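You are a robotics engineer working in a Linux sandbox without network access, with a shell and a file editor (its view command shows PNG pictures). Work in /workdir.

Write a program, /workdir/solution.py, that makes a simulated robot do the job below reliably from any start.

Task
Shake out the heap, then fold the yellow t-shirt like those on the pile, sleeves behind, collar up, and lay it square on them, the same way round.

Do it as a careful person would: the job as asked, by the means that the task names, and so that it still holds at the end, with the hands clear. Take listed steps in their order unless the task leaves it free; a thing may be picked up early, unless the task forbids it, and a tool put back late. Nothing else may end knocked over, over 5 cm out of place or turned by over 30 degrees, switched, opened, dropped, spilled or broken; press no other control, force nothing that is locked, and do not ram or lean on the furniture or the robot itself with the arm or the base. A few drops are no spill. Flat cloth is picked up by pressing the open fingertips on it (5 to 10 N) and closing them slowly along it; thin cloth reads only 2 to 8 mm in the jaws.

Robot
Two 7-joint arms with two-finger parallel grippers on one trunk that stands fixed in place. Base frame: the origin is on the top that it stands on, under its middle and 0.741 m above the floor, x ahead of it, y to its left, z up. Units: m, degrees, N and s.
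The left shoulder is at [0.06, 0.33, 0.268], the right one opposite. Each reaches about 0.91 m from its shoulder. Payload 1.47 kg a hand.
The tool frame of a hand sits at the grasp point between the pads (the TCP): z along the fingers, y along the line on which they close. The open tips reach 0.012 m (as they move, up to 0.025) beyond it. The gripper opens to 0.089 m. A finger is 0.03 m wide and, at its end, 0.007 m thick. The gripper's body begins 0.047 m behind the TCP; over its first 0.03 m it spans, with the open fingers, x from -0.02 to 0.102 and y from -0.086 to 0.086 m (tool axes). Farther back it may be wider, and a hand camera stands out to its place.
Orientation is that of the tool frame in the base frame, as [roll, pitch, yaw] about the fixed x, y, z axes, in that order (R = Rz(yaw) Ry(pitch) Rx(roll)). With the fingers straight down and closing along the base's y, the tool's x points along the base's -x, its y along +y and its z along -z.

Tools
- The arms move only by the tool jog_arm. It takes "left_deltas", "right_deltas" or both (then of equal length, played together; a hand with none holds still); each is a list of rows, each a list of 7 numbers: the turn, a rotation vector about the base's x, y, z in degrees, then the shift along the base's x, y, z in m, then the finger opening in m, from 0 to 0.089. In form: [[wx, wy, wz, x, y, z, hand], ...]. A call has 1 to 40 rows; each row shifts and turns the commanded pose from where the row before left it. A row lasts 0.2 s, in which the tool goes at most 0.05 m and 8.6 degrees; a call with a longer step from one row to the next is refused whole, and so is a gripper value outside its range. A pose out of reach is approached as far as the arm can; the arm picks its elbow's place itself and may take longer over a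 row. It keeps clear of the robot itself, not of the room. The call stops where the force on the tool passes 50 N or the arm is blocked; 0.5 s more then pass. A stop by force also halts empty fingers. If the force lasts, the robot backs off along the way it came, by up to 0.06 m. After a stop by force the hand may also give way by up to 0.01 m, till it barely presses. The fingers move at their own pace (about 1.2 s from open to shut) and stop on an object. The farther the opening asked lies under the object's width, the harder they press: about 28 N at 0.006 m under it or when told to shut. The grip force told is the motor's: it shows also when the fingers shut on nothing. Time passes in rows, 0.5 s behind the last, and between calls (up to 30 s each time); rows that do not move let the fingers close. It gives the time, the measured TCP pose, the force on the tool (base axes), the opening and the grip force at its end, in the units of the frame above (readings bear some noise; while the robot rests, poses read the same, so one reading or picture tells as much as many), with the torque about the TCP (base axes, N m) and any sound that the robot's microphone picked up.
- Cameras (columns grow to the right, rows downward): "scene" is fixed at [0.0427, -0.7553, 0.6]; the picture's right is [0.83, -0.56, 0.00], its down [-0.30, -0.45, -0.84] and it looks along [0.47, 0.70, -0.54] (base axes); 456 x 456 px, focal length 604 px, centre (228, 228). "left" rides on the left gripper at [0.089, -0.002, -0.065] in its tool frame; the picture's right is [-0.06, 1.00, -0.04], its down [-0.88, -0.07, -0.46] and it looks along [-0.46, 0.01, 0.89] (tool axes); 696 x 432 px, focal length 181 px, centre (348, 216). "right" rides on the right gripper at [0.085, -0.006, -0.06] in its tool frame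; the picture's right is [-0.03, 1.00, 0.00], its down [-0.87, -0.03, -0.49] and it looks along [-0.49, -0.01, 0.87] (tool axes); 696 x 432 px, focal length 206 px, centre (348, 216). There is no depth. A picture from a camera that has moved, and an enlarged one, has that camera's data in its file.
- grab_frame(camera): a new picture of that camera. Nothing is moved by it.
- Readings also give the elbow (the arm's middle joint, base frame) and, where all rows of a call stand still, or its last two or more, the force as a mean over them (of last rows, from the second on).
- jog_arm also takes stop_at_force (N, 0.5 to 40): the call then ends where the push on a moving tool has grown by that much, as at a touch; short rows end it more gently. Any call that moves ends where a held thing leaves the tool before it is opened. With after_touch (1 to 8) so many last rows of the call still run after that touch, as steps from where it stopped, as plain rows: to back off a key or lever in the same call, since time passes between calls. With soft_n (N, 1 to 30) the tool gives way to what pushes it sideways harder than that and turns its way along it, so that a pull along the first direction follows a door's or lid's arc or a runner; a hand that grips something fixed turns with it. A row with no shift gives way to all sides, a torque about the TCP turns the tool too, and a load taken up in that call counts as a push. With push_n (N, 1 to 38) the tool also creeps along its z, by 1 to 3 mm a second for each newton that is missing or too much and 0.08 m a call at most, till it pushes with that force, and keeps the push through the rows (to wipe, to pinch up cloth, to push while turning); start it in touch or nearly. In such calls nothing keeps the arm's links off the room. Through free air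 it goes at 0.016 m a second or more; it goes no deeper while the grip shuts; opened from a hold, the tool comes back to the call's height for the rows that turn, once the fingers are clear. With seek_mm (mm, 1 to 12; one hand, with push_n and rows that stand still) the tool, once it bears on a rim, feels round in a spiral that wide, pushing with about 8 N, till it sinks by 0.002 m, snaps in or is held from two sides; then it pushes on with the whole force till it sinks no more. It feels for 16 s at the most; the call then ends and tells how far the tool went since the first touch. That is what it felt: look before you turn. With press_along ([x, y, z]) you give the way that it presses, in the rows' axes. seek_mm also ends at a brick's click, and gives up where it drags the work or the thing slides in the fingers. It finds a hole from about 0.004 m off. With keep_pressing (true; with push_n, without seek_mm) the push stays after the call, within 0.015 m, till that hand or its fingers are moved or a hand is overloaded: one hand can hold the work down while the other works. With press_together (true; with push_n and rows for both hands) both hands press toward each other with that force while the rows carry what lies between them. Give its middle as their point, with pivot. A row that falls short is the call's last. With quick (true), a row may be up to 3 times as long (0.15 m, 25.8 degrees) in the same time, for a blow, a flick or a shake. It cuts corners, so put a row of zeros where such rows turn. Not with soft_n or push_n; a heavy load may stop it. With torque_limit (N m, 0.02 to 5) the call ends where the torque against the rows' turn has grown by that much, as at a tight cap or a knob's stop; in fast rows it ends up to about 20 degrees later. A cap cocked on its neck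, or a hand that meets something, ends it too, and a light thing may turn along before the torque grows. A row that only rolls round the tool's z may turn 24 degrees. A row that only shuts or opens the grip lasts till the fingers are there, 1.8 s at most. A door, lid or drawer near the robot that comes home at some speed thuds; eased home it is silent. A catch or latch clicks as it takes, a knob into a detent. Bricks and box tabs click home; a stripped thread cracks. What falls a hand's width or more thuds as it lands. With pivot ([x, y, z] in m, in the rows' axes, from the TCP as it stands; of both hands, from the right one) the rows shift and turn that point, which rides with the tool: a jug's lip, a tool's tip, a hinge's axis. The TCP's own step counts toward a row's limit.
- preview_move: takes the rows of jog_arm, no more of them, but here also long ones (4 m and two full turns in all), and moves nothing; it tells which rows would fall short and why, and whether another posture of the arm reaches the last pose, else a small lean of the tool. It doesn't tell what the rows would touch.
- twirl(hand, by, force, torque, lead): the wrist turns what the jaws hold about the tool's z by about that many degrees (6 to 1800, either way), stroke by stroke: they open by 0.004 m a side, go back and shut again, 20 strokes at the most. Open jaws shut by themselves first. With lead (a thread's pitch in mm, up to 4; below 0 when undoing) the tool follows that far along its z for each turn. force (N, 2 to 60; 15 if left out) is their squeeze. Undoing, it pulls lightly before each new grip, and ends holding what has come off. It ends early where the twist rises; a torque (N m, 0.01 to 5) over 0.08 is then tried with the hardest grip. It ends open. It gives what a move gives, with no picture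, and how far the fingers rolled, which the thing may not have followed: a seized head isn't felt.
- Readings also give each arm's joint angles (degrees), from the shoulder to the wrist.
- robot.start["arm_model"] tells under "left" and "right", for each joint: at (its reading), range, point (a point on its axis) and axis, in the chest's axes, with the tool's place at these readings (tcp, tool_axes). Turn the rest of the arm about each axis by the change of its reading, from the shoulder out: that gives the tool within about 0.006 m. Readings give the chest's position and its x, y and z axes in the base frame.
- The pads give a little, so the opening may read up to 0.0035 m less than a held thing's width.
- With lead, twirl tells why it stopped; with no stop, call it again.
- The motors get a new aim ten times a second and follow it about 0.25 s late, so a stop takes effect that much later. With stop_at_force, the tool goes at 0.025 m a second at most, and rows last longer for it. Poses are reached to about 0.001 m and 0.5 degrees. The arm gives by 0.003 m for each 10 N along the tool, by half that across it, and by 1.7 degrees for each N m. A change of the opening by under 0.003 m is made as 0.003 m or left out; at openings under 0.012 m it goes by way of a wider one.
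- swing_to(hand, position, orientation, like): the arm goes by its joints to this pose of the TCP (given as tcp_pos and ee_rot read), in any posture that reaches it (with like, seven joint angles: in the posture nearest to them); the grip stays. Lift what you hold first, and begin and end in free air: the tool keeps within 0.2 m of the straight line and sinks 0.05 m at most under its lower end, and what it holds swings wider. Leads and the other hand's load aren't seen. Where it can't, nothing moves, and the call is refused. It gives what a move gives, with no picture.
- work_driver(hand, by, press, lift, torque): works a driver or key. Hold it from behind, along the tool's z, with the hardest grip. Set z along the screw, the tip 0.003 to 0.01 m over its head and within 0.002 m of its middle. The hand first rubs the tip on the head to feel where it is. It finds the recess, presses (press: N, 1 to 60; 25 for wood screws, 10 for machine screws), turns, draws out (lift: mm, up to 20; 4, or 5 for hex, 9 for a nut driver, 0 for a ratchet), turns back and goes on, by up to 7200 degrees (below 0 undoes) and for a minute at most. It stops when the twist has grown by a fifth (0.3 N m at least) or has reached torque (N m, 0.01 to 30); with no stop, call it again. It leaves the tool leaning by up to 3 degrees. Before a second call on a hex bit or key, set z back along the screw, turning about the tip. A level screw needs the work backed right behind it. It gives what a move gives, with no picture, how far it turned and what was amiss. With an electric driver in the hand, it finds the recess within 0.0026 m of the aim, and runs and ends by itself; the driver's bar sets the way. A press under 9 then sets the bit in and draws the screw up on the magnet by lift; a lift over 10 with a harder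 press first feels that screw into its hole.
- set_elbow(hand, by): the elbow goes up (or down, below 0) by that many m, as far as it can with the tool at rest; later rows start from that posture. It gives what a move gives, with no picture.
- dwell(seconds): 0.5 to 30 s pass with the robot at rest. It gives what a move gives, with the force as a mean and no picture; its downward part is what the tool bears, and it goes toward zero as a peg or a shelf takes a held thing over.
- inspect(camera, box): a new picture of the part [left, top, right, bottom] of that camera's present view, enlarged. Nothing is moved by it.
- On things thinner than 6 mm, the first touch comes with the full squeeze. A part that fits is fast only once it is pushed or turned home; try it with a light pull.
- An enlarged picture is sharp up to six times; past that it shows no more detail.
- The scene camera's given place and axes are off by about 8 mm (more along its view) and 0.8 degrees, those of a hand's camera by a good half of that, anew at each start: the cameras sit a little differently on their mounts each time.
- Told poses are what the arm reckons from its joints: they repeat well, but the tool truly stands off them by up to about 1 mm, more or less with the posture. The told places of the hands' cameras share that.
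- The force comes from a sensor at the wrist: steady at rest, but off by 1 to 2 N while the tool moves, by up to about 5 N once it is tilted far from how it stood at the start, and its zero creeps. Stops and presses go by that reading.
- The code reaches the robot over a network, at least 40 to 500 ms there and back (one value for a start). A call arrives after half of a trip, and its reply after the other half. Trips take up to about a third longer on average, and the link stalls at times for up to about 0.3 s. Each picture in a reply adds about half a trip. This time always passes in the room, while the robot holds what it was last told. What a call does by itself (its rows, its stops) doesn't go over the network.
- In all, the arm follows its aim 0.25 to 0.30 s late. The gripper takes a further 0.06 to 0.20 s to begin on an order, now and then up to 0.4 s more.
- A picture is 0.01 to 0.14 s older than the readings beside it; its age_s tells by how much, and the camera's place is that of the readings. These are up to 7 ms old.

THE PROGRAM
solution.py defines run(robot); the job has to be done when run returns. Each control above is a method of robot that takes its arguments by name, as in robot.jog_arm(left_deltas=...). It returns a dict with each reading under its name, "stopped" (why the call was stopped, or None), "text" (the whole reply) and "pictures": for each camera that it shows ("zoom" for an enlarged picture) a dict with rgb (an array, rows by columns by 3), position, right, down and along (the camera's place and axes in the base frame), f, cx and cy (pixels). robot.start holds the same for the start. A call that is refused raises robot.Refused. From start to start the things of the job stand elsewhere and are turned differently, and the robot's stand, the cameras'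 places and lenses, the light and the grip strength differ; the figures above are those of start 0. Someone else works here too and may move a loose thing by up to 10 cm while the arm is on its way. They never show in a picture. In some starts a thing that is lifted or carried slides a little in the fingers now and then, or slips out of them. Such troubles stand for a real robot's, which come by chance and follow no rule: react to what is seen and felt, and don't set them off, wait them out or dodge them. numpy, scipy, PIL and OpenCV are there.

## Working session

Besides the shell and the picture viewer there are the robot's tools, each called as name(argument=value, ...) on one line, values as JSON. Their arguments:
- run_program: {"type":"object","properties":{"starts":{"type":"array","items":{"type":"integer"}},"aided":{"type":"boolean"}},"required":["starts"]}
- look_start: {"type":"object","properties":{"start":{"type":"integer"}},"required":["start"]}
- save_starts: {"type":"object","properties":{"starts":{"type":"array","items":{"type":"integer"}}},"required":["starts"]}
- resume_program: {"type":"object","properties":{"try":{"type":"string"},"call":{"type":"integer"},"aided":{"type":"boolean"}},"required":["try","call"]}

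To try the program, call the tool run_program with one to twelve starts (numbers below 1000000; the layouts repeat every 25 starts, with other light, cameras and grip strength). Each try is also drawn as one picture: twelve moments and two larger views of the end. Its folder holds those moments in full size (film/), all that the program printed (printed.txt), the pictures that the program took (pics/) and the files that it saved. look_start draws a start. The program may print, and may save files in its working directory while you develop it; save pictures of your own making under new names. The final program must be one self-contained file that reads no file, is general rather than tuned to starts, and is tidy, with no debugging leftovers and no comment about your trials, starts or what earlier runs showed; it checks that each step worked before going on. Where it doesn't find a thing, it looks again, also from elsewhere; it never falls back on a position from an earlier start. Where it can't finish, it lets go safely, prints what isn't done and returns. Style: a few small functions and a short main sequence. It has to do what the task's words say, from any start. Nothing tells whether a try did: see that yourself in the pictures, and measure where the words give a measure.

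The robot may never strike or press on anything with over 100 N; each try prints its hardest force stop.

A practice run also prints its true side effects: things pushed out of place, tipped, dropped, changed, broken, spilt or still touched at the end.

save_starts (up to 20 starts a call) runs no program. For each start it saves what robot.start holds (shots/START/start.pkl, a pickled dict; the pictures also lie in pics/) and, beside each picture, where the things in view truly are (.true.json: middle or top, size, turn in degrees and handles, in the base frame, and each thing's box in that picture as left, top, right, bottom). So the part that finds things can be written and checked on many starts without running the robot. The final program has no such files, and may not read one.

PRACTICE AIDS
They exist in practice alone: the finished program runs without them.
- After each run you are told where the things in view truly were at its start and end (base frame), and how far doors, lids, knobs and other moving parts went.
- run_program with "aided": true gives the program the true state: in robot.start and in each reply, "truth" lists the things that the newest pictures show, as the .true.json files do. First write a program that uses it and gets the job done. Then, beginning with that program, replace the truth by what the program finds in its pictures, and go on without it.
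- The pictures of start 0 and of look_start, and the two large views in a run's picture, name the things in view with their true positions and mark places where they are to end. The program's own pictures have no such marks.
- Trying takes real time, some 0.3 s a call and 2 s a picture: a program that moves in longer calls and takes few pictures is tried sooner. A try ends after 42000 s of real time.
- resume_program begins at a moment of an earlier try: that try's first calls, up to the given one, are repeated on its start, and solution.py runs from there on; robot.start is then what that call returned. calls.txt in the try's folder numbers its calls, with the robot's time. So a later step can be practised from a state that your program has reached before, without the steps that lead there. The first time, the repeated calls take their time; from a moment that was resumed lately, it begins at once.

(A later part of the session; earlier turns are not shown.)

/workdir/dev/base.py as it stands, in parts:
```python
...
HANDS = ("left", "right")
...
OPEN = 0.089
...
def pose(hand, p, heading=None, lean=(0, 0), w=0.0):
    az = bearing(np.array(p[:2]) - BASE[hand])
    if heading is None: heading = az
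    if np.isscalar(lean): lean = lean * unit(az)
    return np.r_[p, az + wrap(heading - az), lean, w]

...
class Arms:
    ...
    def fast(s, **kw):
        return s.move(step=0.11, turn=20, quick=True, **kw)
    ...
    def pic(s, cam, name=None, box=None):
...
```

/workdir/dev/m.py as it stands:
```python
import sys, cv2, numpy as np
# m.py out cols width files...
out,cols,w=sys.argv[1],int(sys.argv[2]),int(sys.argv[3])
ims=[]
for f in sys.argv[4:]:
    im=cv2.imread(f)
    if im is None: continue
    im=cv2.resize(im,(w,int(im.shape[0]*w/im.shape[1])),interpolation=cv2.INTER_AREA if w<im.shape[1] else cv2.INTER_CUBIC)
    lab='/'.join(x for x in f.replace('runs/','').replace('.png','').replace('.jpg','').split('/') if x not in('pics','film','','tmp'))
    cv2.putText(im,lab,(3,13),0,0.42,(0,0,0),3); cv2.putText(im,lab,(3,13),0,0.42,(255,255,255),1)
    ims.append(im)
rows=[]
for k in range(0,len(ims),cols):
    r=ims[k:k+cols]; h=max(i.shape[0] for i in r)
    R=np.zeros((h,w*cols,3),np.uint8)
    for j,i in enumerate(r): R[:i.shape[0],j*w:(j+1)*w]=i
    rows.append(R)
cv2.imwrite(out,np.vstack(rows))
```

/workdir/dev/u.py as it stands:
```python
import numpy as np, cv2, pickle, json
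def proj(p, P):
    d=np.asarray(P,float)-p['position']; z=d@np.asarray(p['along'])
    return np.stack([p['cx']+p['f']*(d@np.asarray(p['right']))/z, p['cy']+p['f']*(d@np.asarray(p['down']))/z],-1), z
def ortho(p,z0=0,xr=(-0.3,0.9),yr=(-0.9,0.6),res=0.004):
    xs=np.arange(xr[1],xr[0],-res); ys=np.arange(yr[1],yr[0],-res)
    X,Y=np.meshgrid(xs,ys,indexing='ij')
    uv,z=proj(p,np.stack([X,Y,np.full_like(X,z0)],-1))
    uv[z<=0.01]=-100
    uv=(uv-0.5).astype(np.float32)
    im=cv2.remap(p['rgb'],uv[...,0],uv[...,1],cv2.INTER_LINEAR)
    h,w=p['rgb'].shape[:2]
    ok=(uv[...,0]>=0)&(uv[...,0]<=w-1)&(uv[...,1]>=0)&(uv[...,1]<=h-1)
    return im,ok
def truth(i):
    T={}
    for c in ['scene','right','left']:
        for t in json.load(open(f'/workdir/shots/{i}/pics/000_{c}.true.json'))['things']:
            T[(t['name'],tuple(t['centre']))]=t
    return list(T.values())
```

run_program(starts=[25,50,75], aided=true)

```text
start 25: the program ran to its end; ended at 19 s after 9 calls; force stops 0; side effects: child tee is still touched; picture: runs/005_start25/film.png
truly, at the start (base frame, m): yellow t-shirt middle [0.414, -0.262, 0.031], its own corners (two of the hem, then the upper outer ends) [[0.353, -0.211, 0.0], [0.411, -0.255, 0.0], [0.382, -0.368, 0.0], [0.426, -0.169, 0.0]], the middle of its top edge [0.459, -0.336, 0.004], 20% lying open; folded t-shirt middle [0.213, 0.15, 0.03], turned 113.0 degrees; folded t-shirt middle [0.212, 0.159, 0.009], turned 110.0 degrees
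truly, at the end (base frame, m): yellow t-shirt middle [0.391, -0.226, 0.39], its own corners (two of the hem, then the upper outer ends) [[0.402, -0.09, 0.203], [0.363, -0.381, 0.213], [0.357, -0.443, 0.473], [0.418, -0.044, 0.474]], the middle of its top edge [0.406, -0.228, 0.365], 15% lying open
25 15:44:06
jog 13 3s t=3.4  ('l', [0.4273, -0.1621, 0.1998], [0.1, -0.2, -0.1], 0.04) ('r', [0.3917, -0.366, 0.2002], [0.1, -0.3, 0.0], 0.0397)
jog 4 15s t=5.6  ('l', [0.4288, -0.1627, 0.0366], [-0.1, -0.1, 0.1], 0.04) ('r', [0.3926, -0.3663, 0.0401], [0.0, 0.0, -0.1], 0.0397)
jog 8 178s t=14.1  ('l', [0.4286, -0.1639, 0.0279], [-1.2, -0.1, 6.0], 0.0043) ('r', [0.3938, -0.3664, 0.0257], [-0.7, 0.1, 5.9], 0.0072)
pic left None {'own_corners': [[0.354, -0.21, 0.0], [0.411, -0.256, 0.0], [0.392, -0.371, 0.001], [0.427, -0.17, 0.007]], 'neck': [0.459, -0.337, 0.004], 'lies_open': 0.19, 'top_z': 0.11}
pic right None {'own_corners': [[0.354, -0.21, 0.0], [0.411, -0.256, 0.0], [0.392, -0.371, 0.001], [0.427, -0.17, 0.007]], 'neck': [0.459, -0.337, 0.004], 'lies_open': 0.19, 'top_z': 0.11}
jog 12 58s t=18.3  ('l', [0.4196, -0.0382, 0.4949], [-0.2, -1.0, -0.2], 0.0043) ('r', [0.3589, -0.4395, 0.4975], [0.1, 0.8, -0.3], 0.0049)
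pic scene None {'own_corners': [[0.404, -0.09, 0.203], [0.364, -0.381, 0.212], [0.357, -0.443, 0.473], [0.418, -0.044, 0.474]], 'neck': [0.406, -0.228, 0.365], 'lies_open': 0.15, 'top_z': 0.492}
pic left None {'own_corners': [[0.403, -0.09, 0.203], [0.364, -0.381, 0.213], [0.357, -0.443, 0.473], [0.418, -0.044, 0.474]], 'neck': [0.405, -0.228, 0.365], 'lies_open': 0.15, 'top_z': 0.492}
pic right None {'own_corners': [[0.402, -0.09, 0.203], [0.363, -0.381, 0.213], [0.357, -0.443, 0.473], [0.418, -0.044, 0.474]], 'neck': [0.405, -0.228, 0.365], 'lies_open': 0.15, 'top_z': 0.492}
25 15:48:37

start 50: the program ran to its end; ended at 12 s after 7 calls; force stops 0; side effects: child tee is still touched; picture: runs/005_start50/film.png
truly, at the start (base frame, m): yellow t-shirt middle [0.414, -0.262, 0.031], its own corners (two of the hem, then the upper outer ends) [[0.353, -0.211, 0.0], [0.411, -0.255, 0.0], [0.382, -0.368, 0.0], [0.426, -0.169, 0.0]], the middle of its top edge [0.459, -0.336, 0.004], 20% lying open; folded t-shirt middle [0.213, 0.15, 0.03], turned 113.0 degrees; folded t-shirt middle [0.212, 0.159, 0.009], turned 110.0 degrees
truly, at the end (base frame, m): yellow t-shirt middle [0.402, -0.275, 0.377], its own corners (two of the hem, then the upper outer ends) [[0.468, -0.288, 0.317], [0.349, -0.255, 0.156], [0.398, -0.259, 0.184], [0.407, -0.255, 0.578]], the middle of its top edge [0.472, -0.291, 0.388], 12% lying open; folded t-shirt middle [0.213, 0.15, 0.03], turned 113.0 degrees; folded t-shirt middle [0.212, 0.159, 0.009], turned 110.0 degrees
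50 15:44:06
jog 13 3s t=3.4  ('l', [0.3003, 0.2998, 0.3999], [0.1, -0.1, -0.1], 0.0888) ('r', [0.4282, -0.161, 0.1996], [0.0, 0.0, 0.1], 0.0397)
jog 4 6s t=4.9  ('r', [0.4278, -0.1626, 0.0354], [0.1, 0.0, 0.2], 0.0397)
jog 5 51s t=8.1  ('r', [0.4287, -0.1618, 0.0279], [-1.5, 0.8, 6.2], 0.0045)
jog 13 56s t=11.3  ('r', [0.3993, -0.2513, 0.597], [-1.4, -0.4, -1.5], 0.0045)
pic scene None {'own_corners': [[0.47, -0.278, 0.317], [0.341, -0.252, 0.157], [0.402, -0.263, 0.183], [0.407, -0.256, 0.579]], 'neck': [0.474, -0.28, 0.389], 'lies_open': 0.13, 'top_z': 0.589}
pic left None {'own_corners': [[0.47, -0.283, 0.317], [0.343, -0.254, 0.157], [0.401, -0.256, 0.184], [0.407, -0.256, 0.579]], 'neck': [0.473, -0.284, 0.389], 'lies_open': 0.13, 'top_z': 0.589}
pic right None {'own_corners': [[0.468, -0.286, 0.317], [0.347, -0.254, 0.156], [0.399, -0.257, 0.184], [0.407, -0.255, 0.578]], 'neck': [0.472, -0.289, 0.388], 'lies_open': 0.12, 'top_z': 0.588}
50 15:46:13

start 75: the program ran to its end; ended at 19 s after 6 calls; force stops 0; side effects: child tee is still touched; picture: runs/005_start75/film.png
truly, at the start (base frame, m): yellow t-shirt middle [0.414, -0.262, 0.031], its own corners (two of the hem, then the upper outer ends) [[0.353, -0.211, 0.0], [0.411, -0.255, 0.0], [0.382, -0.368, 0.0], [0.426, -0.169, 0.0]], the middle of its top edge [0.459, -0.336, 0.004], 20% lying open; folded t-shirt middle [0.213, 0.15, 0.03], turned 113.0 degrees; folded t-shirt middle [0.212, 0.159, 0.009], turned 110.0 degrees
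truly, at the end (base frame, m): yellow t-shirt middle [0.413, -0.223, 0.351], its own corners (two of the hem, then the upper outer ends) [[0.386, -0.156, 0.15], [0.353, -0.197, 0.293], [0.407, -0.251, 0.58], [0.399, -0.278, 0.156]], the middle of its top edge [0.346, -0.183, 0.378], 12% lying open; folded t-shirt middle [0.213, 0.15, 0.03], turned 113.0 degrees; folded t-shirt middle [0.212, 0.159, 0.009], turned 110.0 degrees
75 15:44:04
jog 7 3s t=3.0  ('l', [0.3003, 0.2989, 0.3997], [-0.1, 0.2, 0.1], 0.0889) ('r', [0.3917, -0.3663, 0.2004], [0.0, -0.1, 0.0], 0.04)
jog 9 121s t=11.8  ('r', [0.3924, -0.3664, 0.0267], [0.0, -0.1, 1.3], 0.0068)
jog 14 76s t=16.4  ('r', [0.3991, -0.2488, 0.5988], [-0.1, -0.3, -1.6], 0.0065)
pic scene None {'own_corners': [[0.378, -0.157, 0.151], [0.351, -0.204, 0.294], [0.407, -0.251, 0.58], [0.409, -0.277, 0.155]], 'neck': [0.343, -0.19, 0.377], 'lies_open': 0.12, 'top_z': 0.594}
pic left None {'own_corners': [[0.397, -0.153, 0.149], [0.358, -0.189, 0.293], [0.407, -0.251, 0.58], [0.389, -0.275, 0.156]], 'neck': [0.352, -0.174, 0.379], 'lies_open': 0.12, 'top_z': 0.594}
pic right None {'own_corners': [[0.384, -0.161, 0.15], [0.354, -0.201, 0.293], [0.407, -0.251, 0.58], [0.405, -0.281, 0.156]], 'neck': [0.346, -0.186, 0.377], 'lies_open': 0.12, 'top_z': 0.594}
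75 15:47:45
```

```bash
cd /workdir; python3 dev/m.py /tmp/a.png 3 500 $(for s in 25 50 75; do ls runs/005_start$s/pics/*.png | grep -v 000_; done)
```

```text
(no output)
```

View /tmp/a.png

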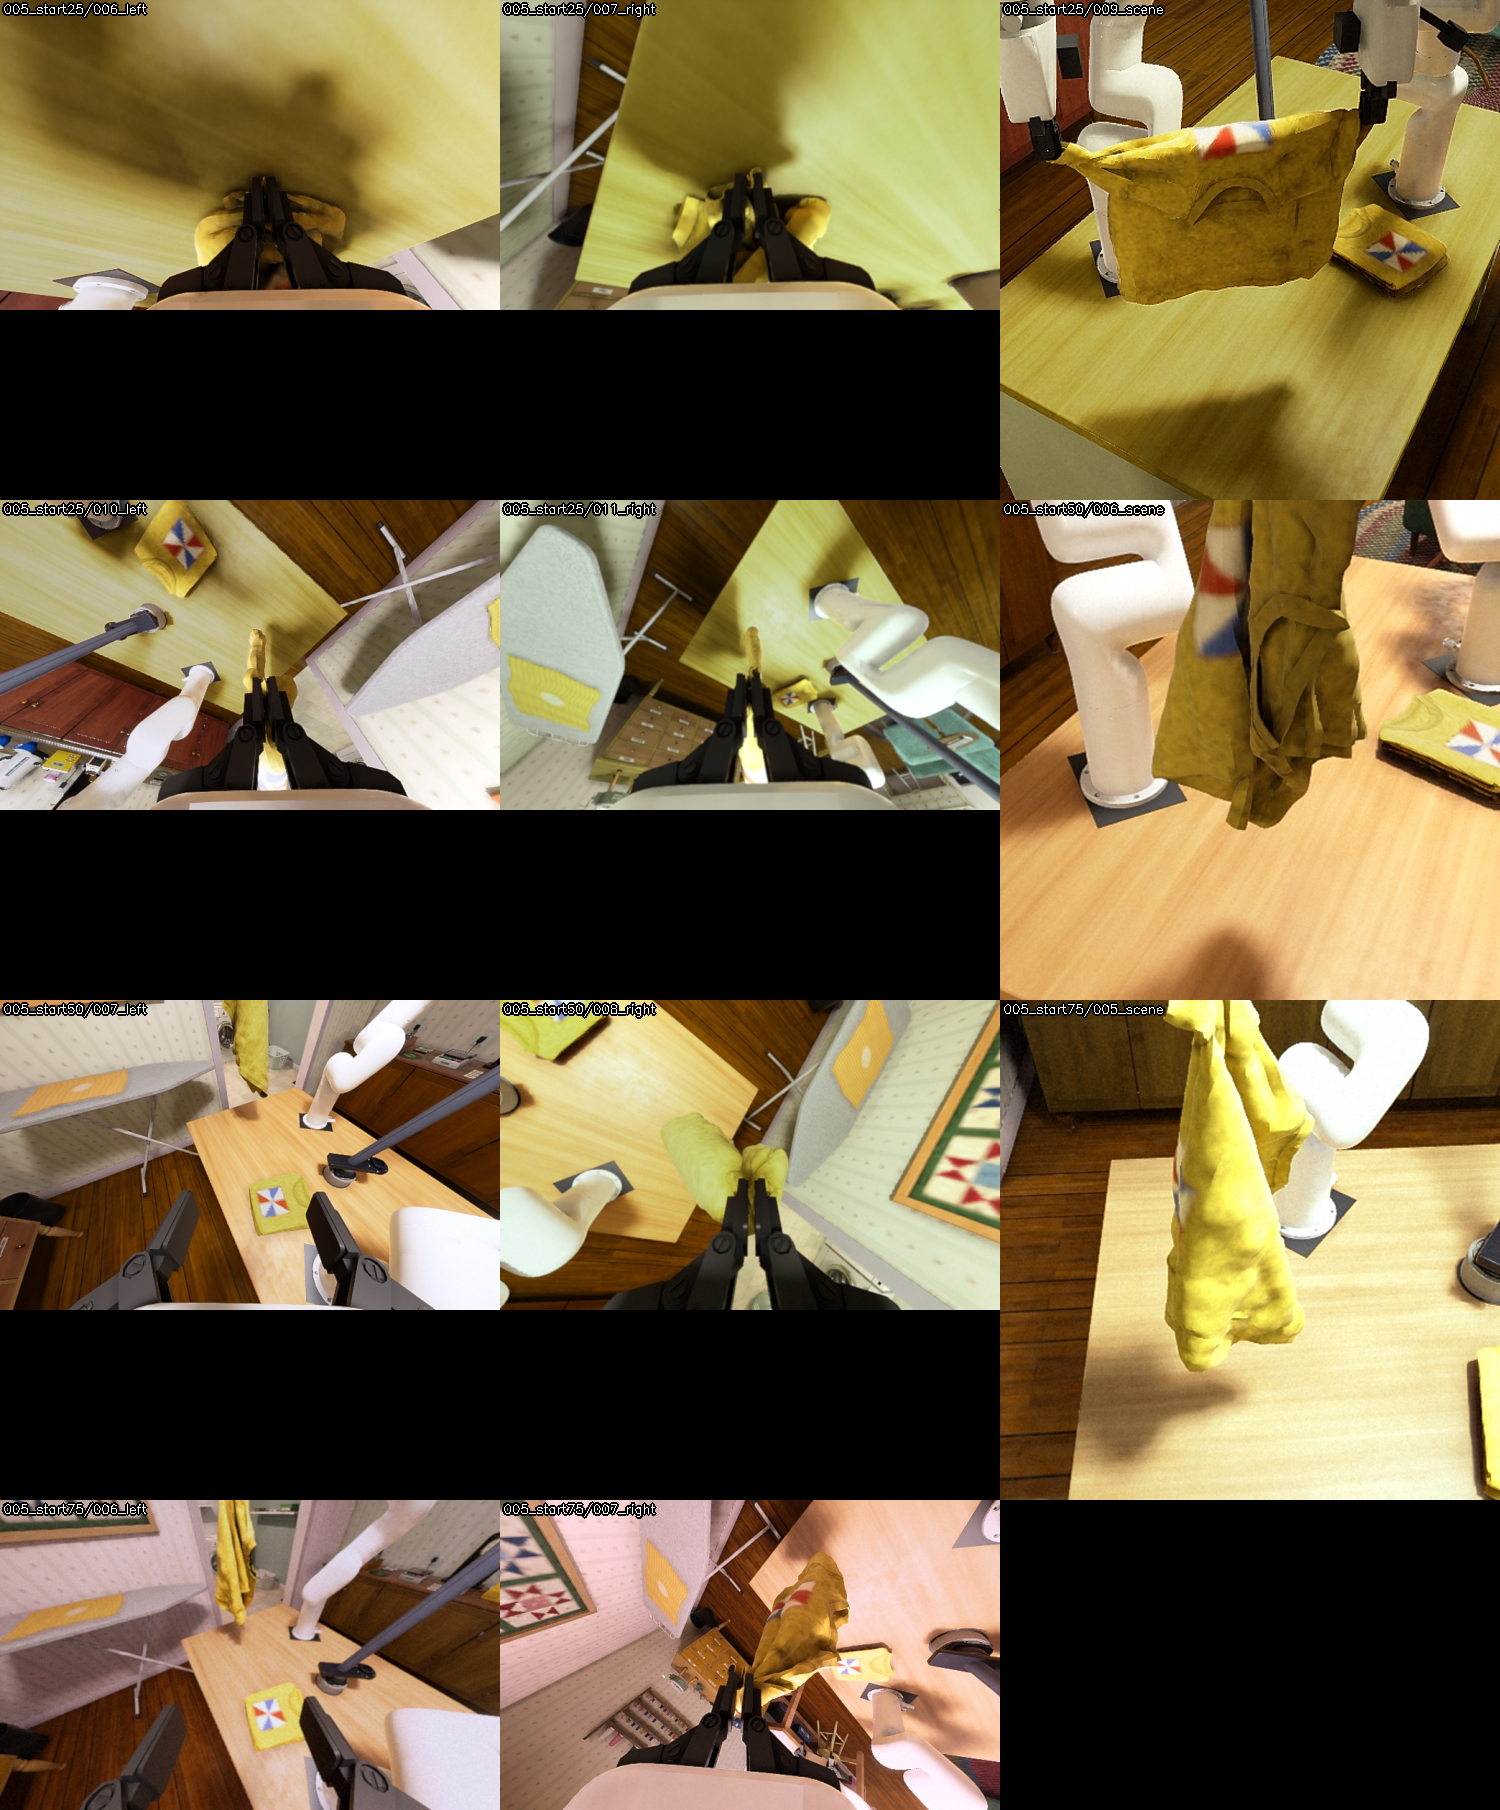

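```bash
cd /workdir; cat >> dev/base.py <<'E'

def proj(p, P):
    d = np.asarray(P, float) - p['position']; z = d @ np.asarray(p['along'])
    return np.stack([p['cx'] + p['f'] * (d @ np.asarray(p['right'])) / z, p['cy'] + p['f'] * (d @ np.asarray(p['down'])) / z], -1)

def zoom_on(A, cam, p, c, r, name):
    uv = proj(p, [[c[0] + r * np.cos(a), c[1] + r * np.sin(a), 0.02] for a in np.arange(0, 6.28, 0.4)])
    lo, hi = uv.min(0), uv.max(0)
    w = min(696, max(hi[0] - lo[0], (hi[1] - lo[1]) * 696 / 432)); size = np.array([w, w * 432 / 696])
    lo = np.clip((lo + hi - size) / 2, 0, [696, 432] - size)
    return A.pic(cam, name, [int(v) for v in (*lo, *(lo + size))])
E
cat dev/base.py > solution.py; cat >> solution.py <<'E'

def run(robot):
    import io, contextlib
    t0 = time.strftime("%H:%M:%S")
    with contextlib.redirect_stdout(open("log.txt", "w")):
        A = Arms(robot)
        A.fast(left=pose("left", [0.3, 0.25, 0.58], 0, (12, 0), w=OPEN), right=pose("right", [0.3, -0.25, 0.58], 0, (12, 0), w=OPEN))
        A.pic("scene", "s_scene")
        T = {}
        for k in range(2):
            P = {h: A.pic(h, "s%d_%s" % (k, h)) for h in HANDS}
            for h in HANDS:
                for t in pickle.load(open("s%d_%s.pkl" % (k, h), "rb"))[1]: T[tuple(t["centre"])] = t
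            piles = sorted([t for t in T.values() if "yaw" in t], key=lambda t: -t["centre"][2])
            for h in HANDS:
                zoom_on(A, h, P[h], A.shirt["centre"], 0.22, "h%d_%s" % (k, h))
                if piles: zoom_on(A, h, P[h], piles[0]["centre"], 0.2, "p%d_%s" % (k, h))
            if k == 0: A.fast(left=pose("left", [0.22, 0.5, 0.58], 45, 12, w=OPEN), right=pose("right", [0.3, -0.1, 0.58], 0, (12, 0), w=OPEN))
    print(t0, time.strftime("%H:%M:%S"))
E
```

```text
(no output)
```

run_program(starts=[1,2,3,4,5,6,7,8,9,14,16,20], aided=true)

```text
start 1: the program ran to its end; ended at 8 s after 11 calls; force stops 0; side effects: none; picture: runs/006_start1/film.png
truly, at the start (base frame, m): yellow t-shirt middle [0.461, -0.301, 0.022], its own corners (two of the hem, then the upper outer ends) [[0.424, -0.231, -0.008], [0.461, -0.293, -0.008], [0.392, -0.387, -0.009], [0.508, -0.219, -0.009]], the middle of its top edge [0.475, -0.387, -0.005], 21% lying open; folded t-shirt middle [0.29, 0.132, 0.021], turned 107.0 degrees; folded t-shirt middle [0.294, 0.138, 0.0], turned 105.0 degrees
truly, at the end (base frame, m): yellow t-shirt middle [0.461, -0.301, 0.022], its own corners (two of the hem, then the upper outer ends) [[0.424, -0.231, -0.008], [0.461, -0.293, -0.008], [0.392, -0.387, -0.009], [0.508, -0.219, -0.009]], the middle of its top edge [0.475, -0.387, -0.005], 21% lying open
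15:51:50 15:52:02

start 2: the program ran to its end; ended at 12 s after 11 calls; force stops 0; side effects: none; picture: runs/006_start2/film.png
truly, at the start (base frame, m): yellow t-shirt middle [0.257, -0.275, 0.031], its own corners (two of the hem, then the upper outer ends) [[0.229, -0.201, 0.001], [0.258, -0.268, 0.001], [0.178, -0.352, 0.0], [0.314, -0.2, 0.0]], the middle of its top edge [0.261, -0.362, 0.005], 21% lying open; folded t-shirt middle [0.385, 0.188, 0.031], turned 115.0 degrees; folded t-shirt middle [0.384, 0.2, 0.009], turned 113.0 degrees
truly, at the end (base frame, m): yellow t-shirt middle [0.257, -0.275, 0.031], its own corners (two of the hem, then the upper outer ends) [[0.229, -0.201, 0.001], [0.258, -0.268, 0.001], [0.178, -0.352, 0.0], [0.314, -0.2, 0.0]], the middle of its top edge [0.261, -0.362, 0.005], 21% lying open
15:51:49 15:52:04

start 3: the program ran to its end; ended at 6 s after 11 calls; force stops 0; side effects: none; picture: runs/006_start3/film.png
truly, at the start (base frame, m): yellow t-shirt middle [0.478, -0.181, 0.03], its own corners (two of the hem, then the upper outer ends) [[0.407, -0.146, 0.0], [0.474, -0.174, 0.0], [0.472, -0.291, -0.001], [0.468, -0.087, -0.001]], the middle of its top edge [0.54, -0.242, 0.004], 21% lying open
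truly, at the end (base frame, m): yellow t-shirt middle [0.478, -0.181, 0.03], its own corners (two of the hem, then the upper outer ends) [[0.407, -0.146, 0.0], [0.474, -0.174, 0.0], [0.472, -0.291, -0.001], [0.468, -0.087, -0.001]], the middle of its top edge [0.54, -0.242, 0.004], 21% lying open
15:52:30 15:52:39

start 4: the program ran to its end; ended at 8 s after 11 calls; force stops 0; side effects: none; picture: runs/006_start4/film.png
truly, at the start (base frame, m): yellow t-shirt middle [0.39, -0.269, 0.023], its own corners (two of the hem, then the upper outer ends) [[0.331, -0.216, -0.007], [0.388, -0.262, -0.007], [0.354, -0.373, -0.008], [0.407, -0.176, -0.008]], the middle of its top edge [0.432, -0.345, -0.004], 21% lying open; folded t-shirt middle [0.215, 0.068, 0.022], turned 102.0 degrees; folded t-shirt middle [0.219, 0.075, 0.001], turned 100.0 degrees
truly, at the end (base frame, m): yellow t-shirt middle [0.39, -0.269, 0.023], its own corners (two of the hem, then the upper outer ends) [[0.331, -0.216, -0.007], [0.388, -0.262, -0.007], [0.354, -0.373, -0.008], [0.407, -0.176, -0.008]], the middle of its top edge [0.432, -0.345, -0.004], 21% lying open
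15:52:32 15:52:43

start 5: the program ran to its end; ended at 7 s after 11 calls; force stops 0; side effects: none; picture: runs/006_start5/film.png
truly, at the start (base frame, m): yellow t-shirt middle [0.397, -0.376, 0.024], its own corners (two of the hem, then the upper outer ends) [[0.338, -0.323, -0.006], [0.395, -0.368, -0.006], [0.362, -0.48, -0.006], [0.413, -0.283, -0.006]], the middle of its top edge [0.441, -0.451, -0.002], 20% lying open; folded t-shirt middle [0.252, 0.111, 0.024], turned 159.0 degrees; folded t-shirt middle [0.243, 0.117, 0.003], turned 157.0 degrees
truly, at the end (base frame, m): yellow t-shirt middle [0.397, -0.376, 0.024], its own corners (two of the hem, then the upper outer ends) [[0.338, -0.323, -0.006], [0.395, -0.368, -0.006], [0.362, -0.48, -0.006], [0.413, -0.283, -0.006]], the middle of its top edge [0.441, -0.451, -0.002], 20% lying open
15:51:49 15:52:03

start 6: the program ran to its end; ended at 6 s after 11 calls; force stops 0; side effects: none; picture: runs/006_start6/film.png
truly, at the start (base frame, m): yellow t-shirt middle [0.31, -0.425, 0.024], its own corners (two of the hem, then the upper outer ends) [[0.307, -0.346, -0.007], [0.314, -0.418, -0.007], [0.21, -0.472, -0.007], [0.388, -0.371, -0.007]], the middle of its top edge [0.286, -0.508, -0.003], 21% lying open; folded t-shirt middle [0.44, 0.112, 0.023], turned 64.0 degrees; folded t-shirt middle [0.447, 0.114, 0.002], turned 61.0 degrees
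truly, at the end (base frame, m): yellow t-shirt middle [0.31, -0.425, 0.024], its own corners (two of the hem, then the upper outer ends) [[0.307, -0.346, -0.007], [0.314, -0.418, -0.007], [0.21, -0.472, -0.007], [0.388, -0.371, -0.007]], the middle of its top edge [0.286, -0.508, -0.003], 21% lying open
15:51:50 15:52:00

start 7: the program ran to its end; ended at 6 s after 11 calls; force stops 0; side effects: none; picture: runs/006_start7/film.png
truly, at the start (base frame, m): yellow t-shirt middle [0.558, -0.257, 0.025], its own corners (two of the hem, then the upper outer ends) [[0.5, -0.203, -0.005], [0.556, -0.25, -0.005], [0.52, -0.361, -0.005], [0.576, -0.165, -0.005]], the middle of its top edge [0.599, -0.334, -0.001], 21% lying open; folded t-shirt middle [0.323, 0.069, 0.025], turned 153.0 degrees; folded t-shirt middle [0.32, 0.069, 0.004], turned 150.0 degrees
truly, at the end (base frame, m): yellow t-shirt middle [0.558, -0.257, 0.025], its own corners (two of the hem, then the upper outer ends) [[0.5, -0.203, -0.005], [0.556, -0.25, -0.005], [0.52, -0.361, -0.005], [0.576, -0.165, -0.005]], the middle of its top edge [0.599, -0.334, -0.001], 21% lying open
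15:52:27 15:52:36

start 8: the program ran to its end; ended at 8 s after 11 calls; force stops 0; side effects: none; picture: runs/006_start8/film.png
truly, at the start (base frame, m): yellow t-shirt middle [0.55, -0.364, 0.025], its own corners (two of the hem, then the upper outer ends) [[0.49, -0.312, -0.005], [0.548, -0.357, -0.005], [0.517, -0.47, -0.006], [0.564, -0.271, -0.006]], the middle of its top edge [0.594, -0.439, -0.002], 21% lying open; folded t-shirt middle [0.277, 0.059, 0.024], turned 112.0 degrees; folded t-shirt middle [0.279, 0.065, 0.003], turned 109.0 degrees
truly, at the end (base frame, m): yellow t-shirt middle [0.55, -0.364, 0.025], its own corners (two of the hem, then the upper outer ends) [[0.49, -0.312, -0.005], [0.548, -0.357, -0.005], [0.517, -0.47, -0.006], [0.564, -0.271, -0.006]], the middle of its top edge [0.594, -0.439, -0.002], 21% lying open
15:51:49 15:52:01

start 9: the program ran to its end; ended at 9 s after 11 calls; force stops 0; side effects: none; picture: runs/006_start9/film.png
truly, at the start (base frame, m): yellow t-shirt middle [0.579, -0.291, 0.027], its own corners (two of the hem, then the upper outer ends) [[0.532, -0.227, -0.004], [0.578, -0.284, -0.004], [0.523, -0.387, -0.004], [0.614, -0.204, -0.004]], the middle of its top edge [0.605, -0.374, 0.0], 21% lying open; folded t-shirt middle [0.349, 0.19, 0.026], turned 122.0 degrees; folded t-shirt middle [0.342, 0.202, 0.005], turned 119.0 degrees
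truly, at the end (base frame, m): yellow t-shirt middle [0.579, -0.291, 0.027], its own corners (two of the hem, then the upper outer ends) [[0.532, -0.227, -0.004], [0.578, -0.284, -0.004], [0.523, -0.387, -0.004], [0.614, -0.204, -0.004]], the middle of its top edge [0.605, -0.374, 0.0], 21% lying open
15:51:50 15:52:03

start 14: the program ran to its end; ended at 12 s after 11 calls; force stops 0; side effects: none; picture: runs/006_start14/film.png
truly, at the start (base frame, m): yellow t-shirt middle [0.281, 0.401, 0.024], its own corners (two of the hem, then the upper outer ends) [[0.221, 0.348, -0.006], [0.273, 0.4, -0.006], [0.381, 0.354, -0.007], [0.19, 0.427, -0.007]], the middle of its top edge [0.361, 0.435, -0.002], 21% lying open
truly, at the end (base frame, m): yellow t-shirt middle [0.281, 0.401, 0.024], its own corners (two of the hem, then the upper outer ends) [[0.221, 0.348, -0.006], [0.273, 0.4, -0.006], [0.381, 0.354, -0.007], [0.19, 0.427, -0.007]], the middle of its top edge [0.361, 0.435, -0.002], 21% lying open
15:52:28 15:52:42

start 16: the program ran to its end; ended at 7 s after 11 calls; force stops 0; side effects: none; picture: runs/006_start16/film.png
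truly, at the start (base frame, m): yellow t-shirt middle [0.344, -0.306, 0.03], its own corners (two of the hem, then the upper outer ends) [[0.276, -0.265, 0.0], [0.341, -0.299, 0.0], [0.329, -0.415, -0.001], [0.342, -0.212, -0.001]], the middle of its top edge [0.401, -0.372, 0.004], 21% lying open; folded t-shirt middle [0.167, 0.18, 0.03], turned 142.0 degrees; folded t-shirt middle [0.162, 0.182, 0.008], turned 140.0 degrees
truly, at the end (base frame, m): yellow t-shirt middle [0.344, -0.306, 0.03], its own corners (two of the hem, then the upper outer ends) [[0.276, -0.265, 0.0], [0.341, -0.299, 0.0], [0.329, -0.415, -0.001], [0.342, -0.212, -0.001]], the middle of its top edge [0.401, -0.372, 0.004], 21% lying open
15:52:30 15:52:40

start 20: the program ran to its end; ended at 8 s after 11 calls; force stops 0; side effects: none; picture: runs/006_start20/film.png
truly, at the start (base frame, m): yellow t-shirt middle [0.368, -0.19, 0.027], its own corners (two of the hem, then the upper outer ends) [[0.379, -0.112, -0.004], [0.373, -0.184, -0.004], [0.262, -0.22, -0.004], [0.454, -0.151, -0.004]], the middle of its top edge [0.33, -0.268, 0.0], 20% lying open; folded t-shirt middle [0.483, 0.164, 0.026], turned 85.0 degrees; folded t-shirt middle [0.485, 0.178, 0.005], turned 82.0 degrees
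truly, at the end (base frame, m): yellow t-shirt middle [0.368, -0.19, 0.027], its own corners (two of the hem, then the upper outer ends) [[0.379, -0.112, -0.004], [0.373, -0.184, -0.004], [0.262, -0.22, -0.004], [0.454, -0.151, -0.004]], the middle of its top edge [0.33, -0.268, 0.0], 20% lying open
15:52:30 15:52:40
```

```bash
cd /workdir; python3 -c "
import sys; sys.path.insert(0,'dev')
from u import *
ims=[]
for i in [1, 2, 3, 4, 5, 6, 7, 8, 9, 14, 16, 20]:
    p,T=pickle.load(open(f'runs/006_start{i}/'+('s1_left' if i==14 else 's1_right')+'.pkl','rb'))
    if i==14: print(T)
    yr=(-0.4,1.0) if i==14 else (-0.8,0.6)
    res=0.003
    o,ok=ortho(p,0,(-0.3,0.95),yr,res)
    q=lambda x,y:(int((yr[1]-y)/res),int((0.95-x)/res))
    for y in (0.33,-0.33): cv2.circle(o,q(0.06,y),int(0.70/res),(255,0,255),1)
    for x in np.arange(-0.2,0.95,0.1):
        for y in np.arange(-0.8,1.0,0.1): cv2.circle(o,q(x,y),1,(0,0,255),-1)
    cv2.putText(o,str(i),(5,20),0,0.7,(255,255,255),2)
    ims.append(o)
W=np.vstack([np.hstack(ims[k*4:k*4+4]) for k in range(3)])
cv2.imwrite('/tmp/a.png',W[...,::-1])
"; grep -h '|' runs/006*/log.txt | sort | uniq -c | head
```

```text
[{'name': 'yellow t-shirt', 'centre': [0.281, 0.401, 0.024], 'corners': [[0.391, 0.338, 0.001], [0.386, 0.428, -0.006], [0.163, 0.435, -0.004], [0.17, 0.378, -0.004]], 'top_z': 0.104, 'own_corners': [[0.221, 0.348, -0.006], [0.273, 0.4, -0.006], [0.381, 0.354, -0.007], [0.19, 0.427, -0.007]], 'lies_open': 0.21, 'neck': [0.361, 0.435, -0.002]}]
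```

View /tmp/a.png

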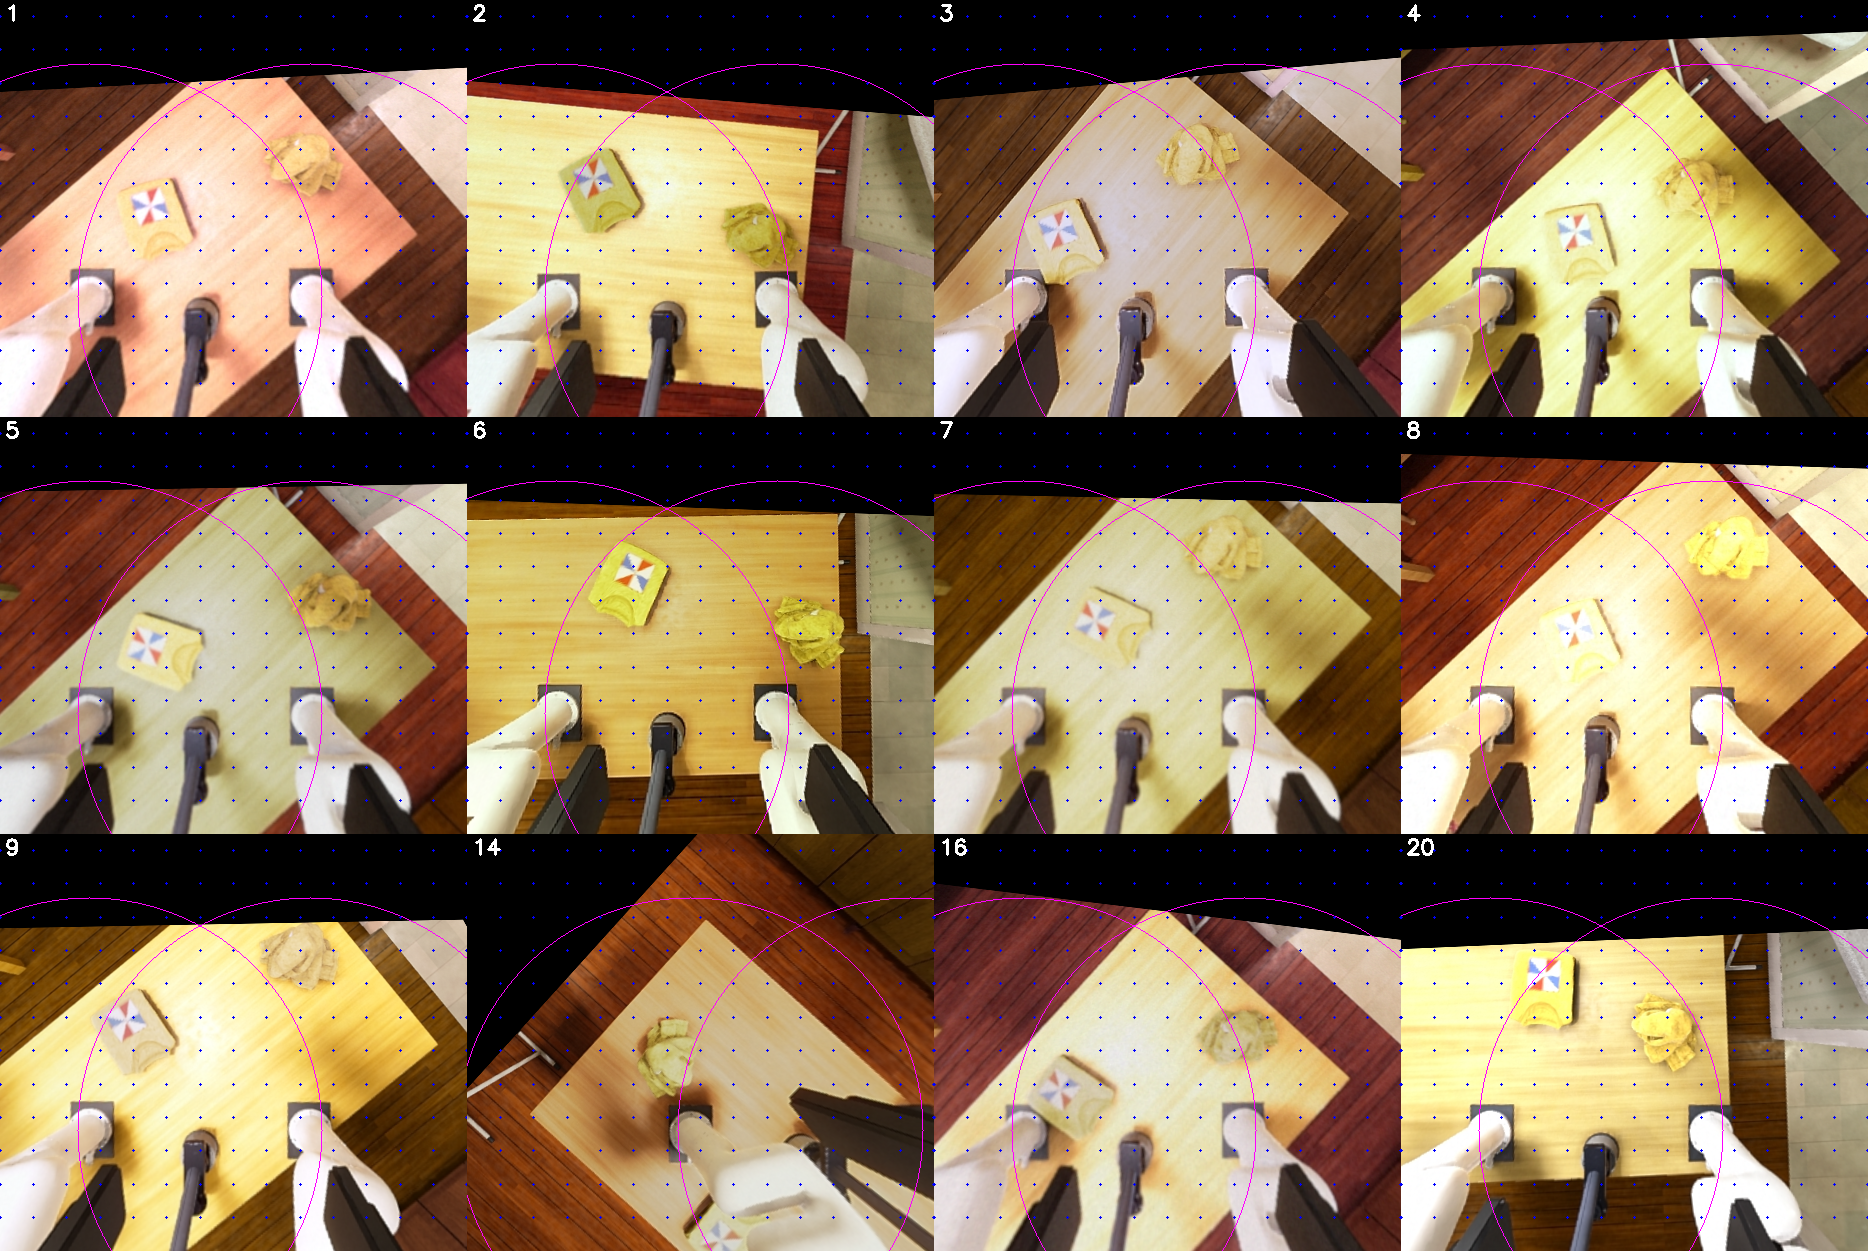

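```bash
cd /workdir; python3 -c "
import sys; sys.path.insert(0,'dev')
from u import *
rows=[]
for i in [3,4,7,8,16]:
    ims=[]
    for n in ['h0_right','h0_left','p0_right','p0_left']:
        p,T=pickle.load(open(f'runs/006_start{i}/{n}.pkl','rb'))
        T=sorted([t for t in T if ('neck' in t)==(n[0]=='h')],key=lambda t:-t['centre'][2])
        c=T[0]['centre']
        o,ok=ortho(p,c[2]+(0.01 if n[0]=='p' else -0.03),(c[0]-.2,c[0]+.2),(c[1]-.2,c[1]+.2),0.001)
        ims.append(o[:400,:400])
    rows.append(np.hstack(ims))
cv2.imwrite('/tmp/a.png',cv2.resize(np.vstack(rows)[...,::-1],None,fx=.85,fy=.85,interpolation=cv2.INTER_AREA))
"
```

```text
Traceback (most recent call last):
  File "<string>", line 8, in <module>
    p,T=pickle.load(open(f'runs/006_start{i}/{n}.pkl','rb'))
                    ~~~~^^^^^^^^^^^^^^^^^^^^^^^^^^^^^^^^^^^
FileNotFoundError: [Errno 2] No such file or directory: 'runs/006_start3/p0_right.pkl'
```

View /tmp/a.png

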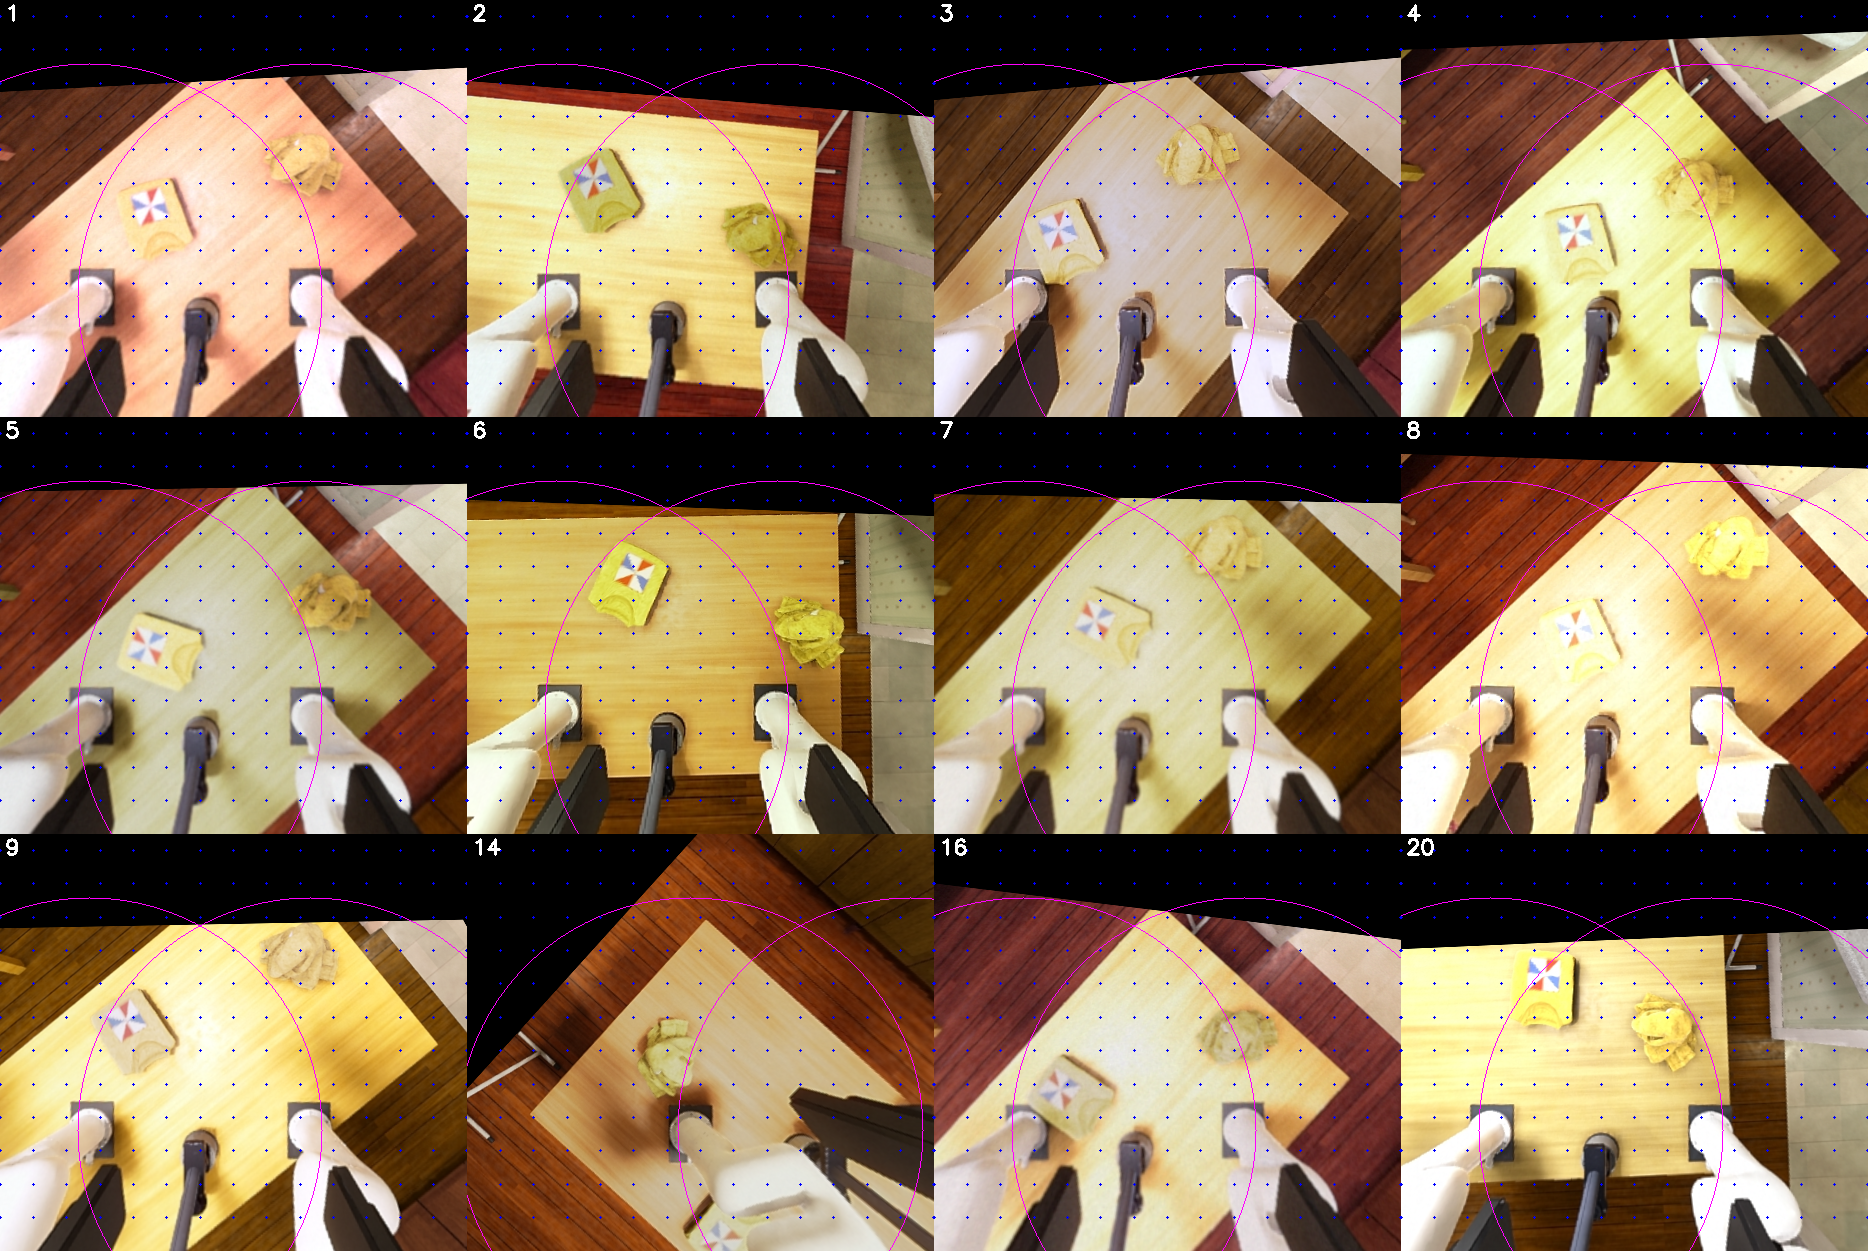

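```bash
cd /workdir; rm /tmp/a.png; ls runs/006*/p0* 2>/dev/null | wc -l; python3 -c "
import sys; sys.path.insert(0,'dev')
from u import *
rows=[]
for i in [3,4,7,16]:
    ims=[]
    for n in ['h0_right','h1_right','h0_left','h1_left']:
        p,T=pickle.load(open(f'runs/006_start{i}/{n}.pkl','rb'))
        T=sorted([t for t in T if ('neck' in t)==(n[0]=='h')],key=lambda t:-t['centre'][2])
        c=T[0]['centre']
        o,ok=ortho(p,c[2]+(0.01 if n[0]=='p' else -0.03),(c[0]-.15,c[0]+.15),(c[1]-.18,c[1]+.18),0.001)
        ims.append(o[:300,:360])
    rows.append(np.hstack(ims))
cv2.imwrite('/tmp/a.png',np.vstack(rows)[...,::-1])
"
```

```text
0
```

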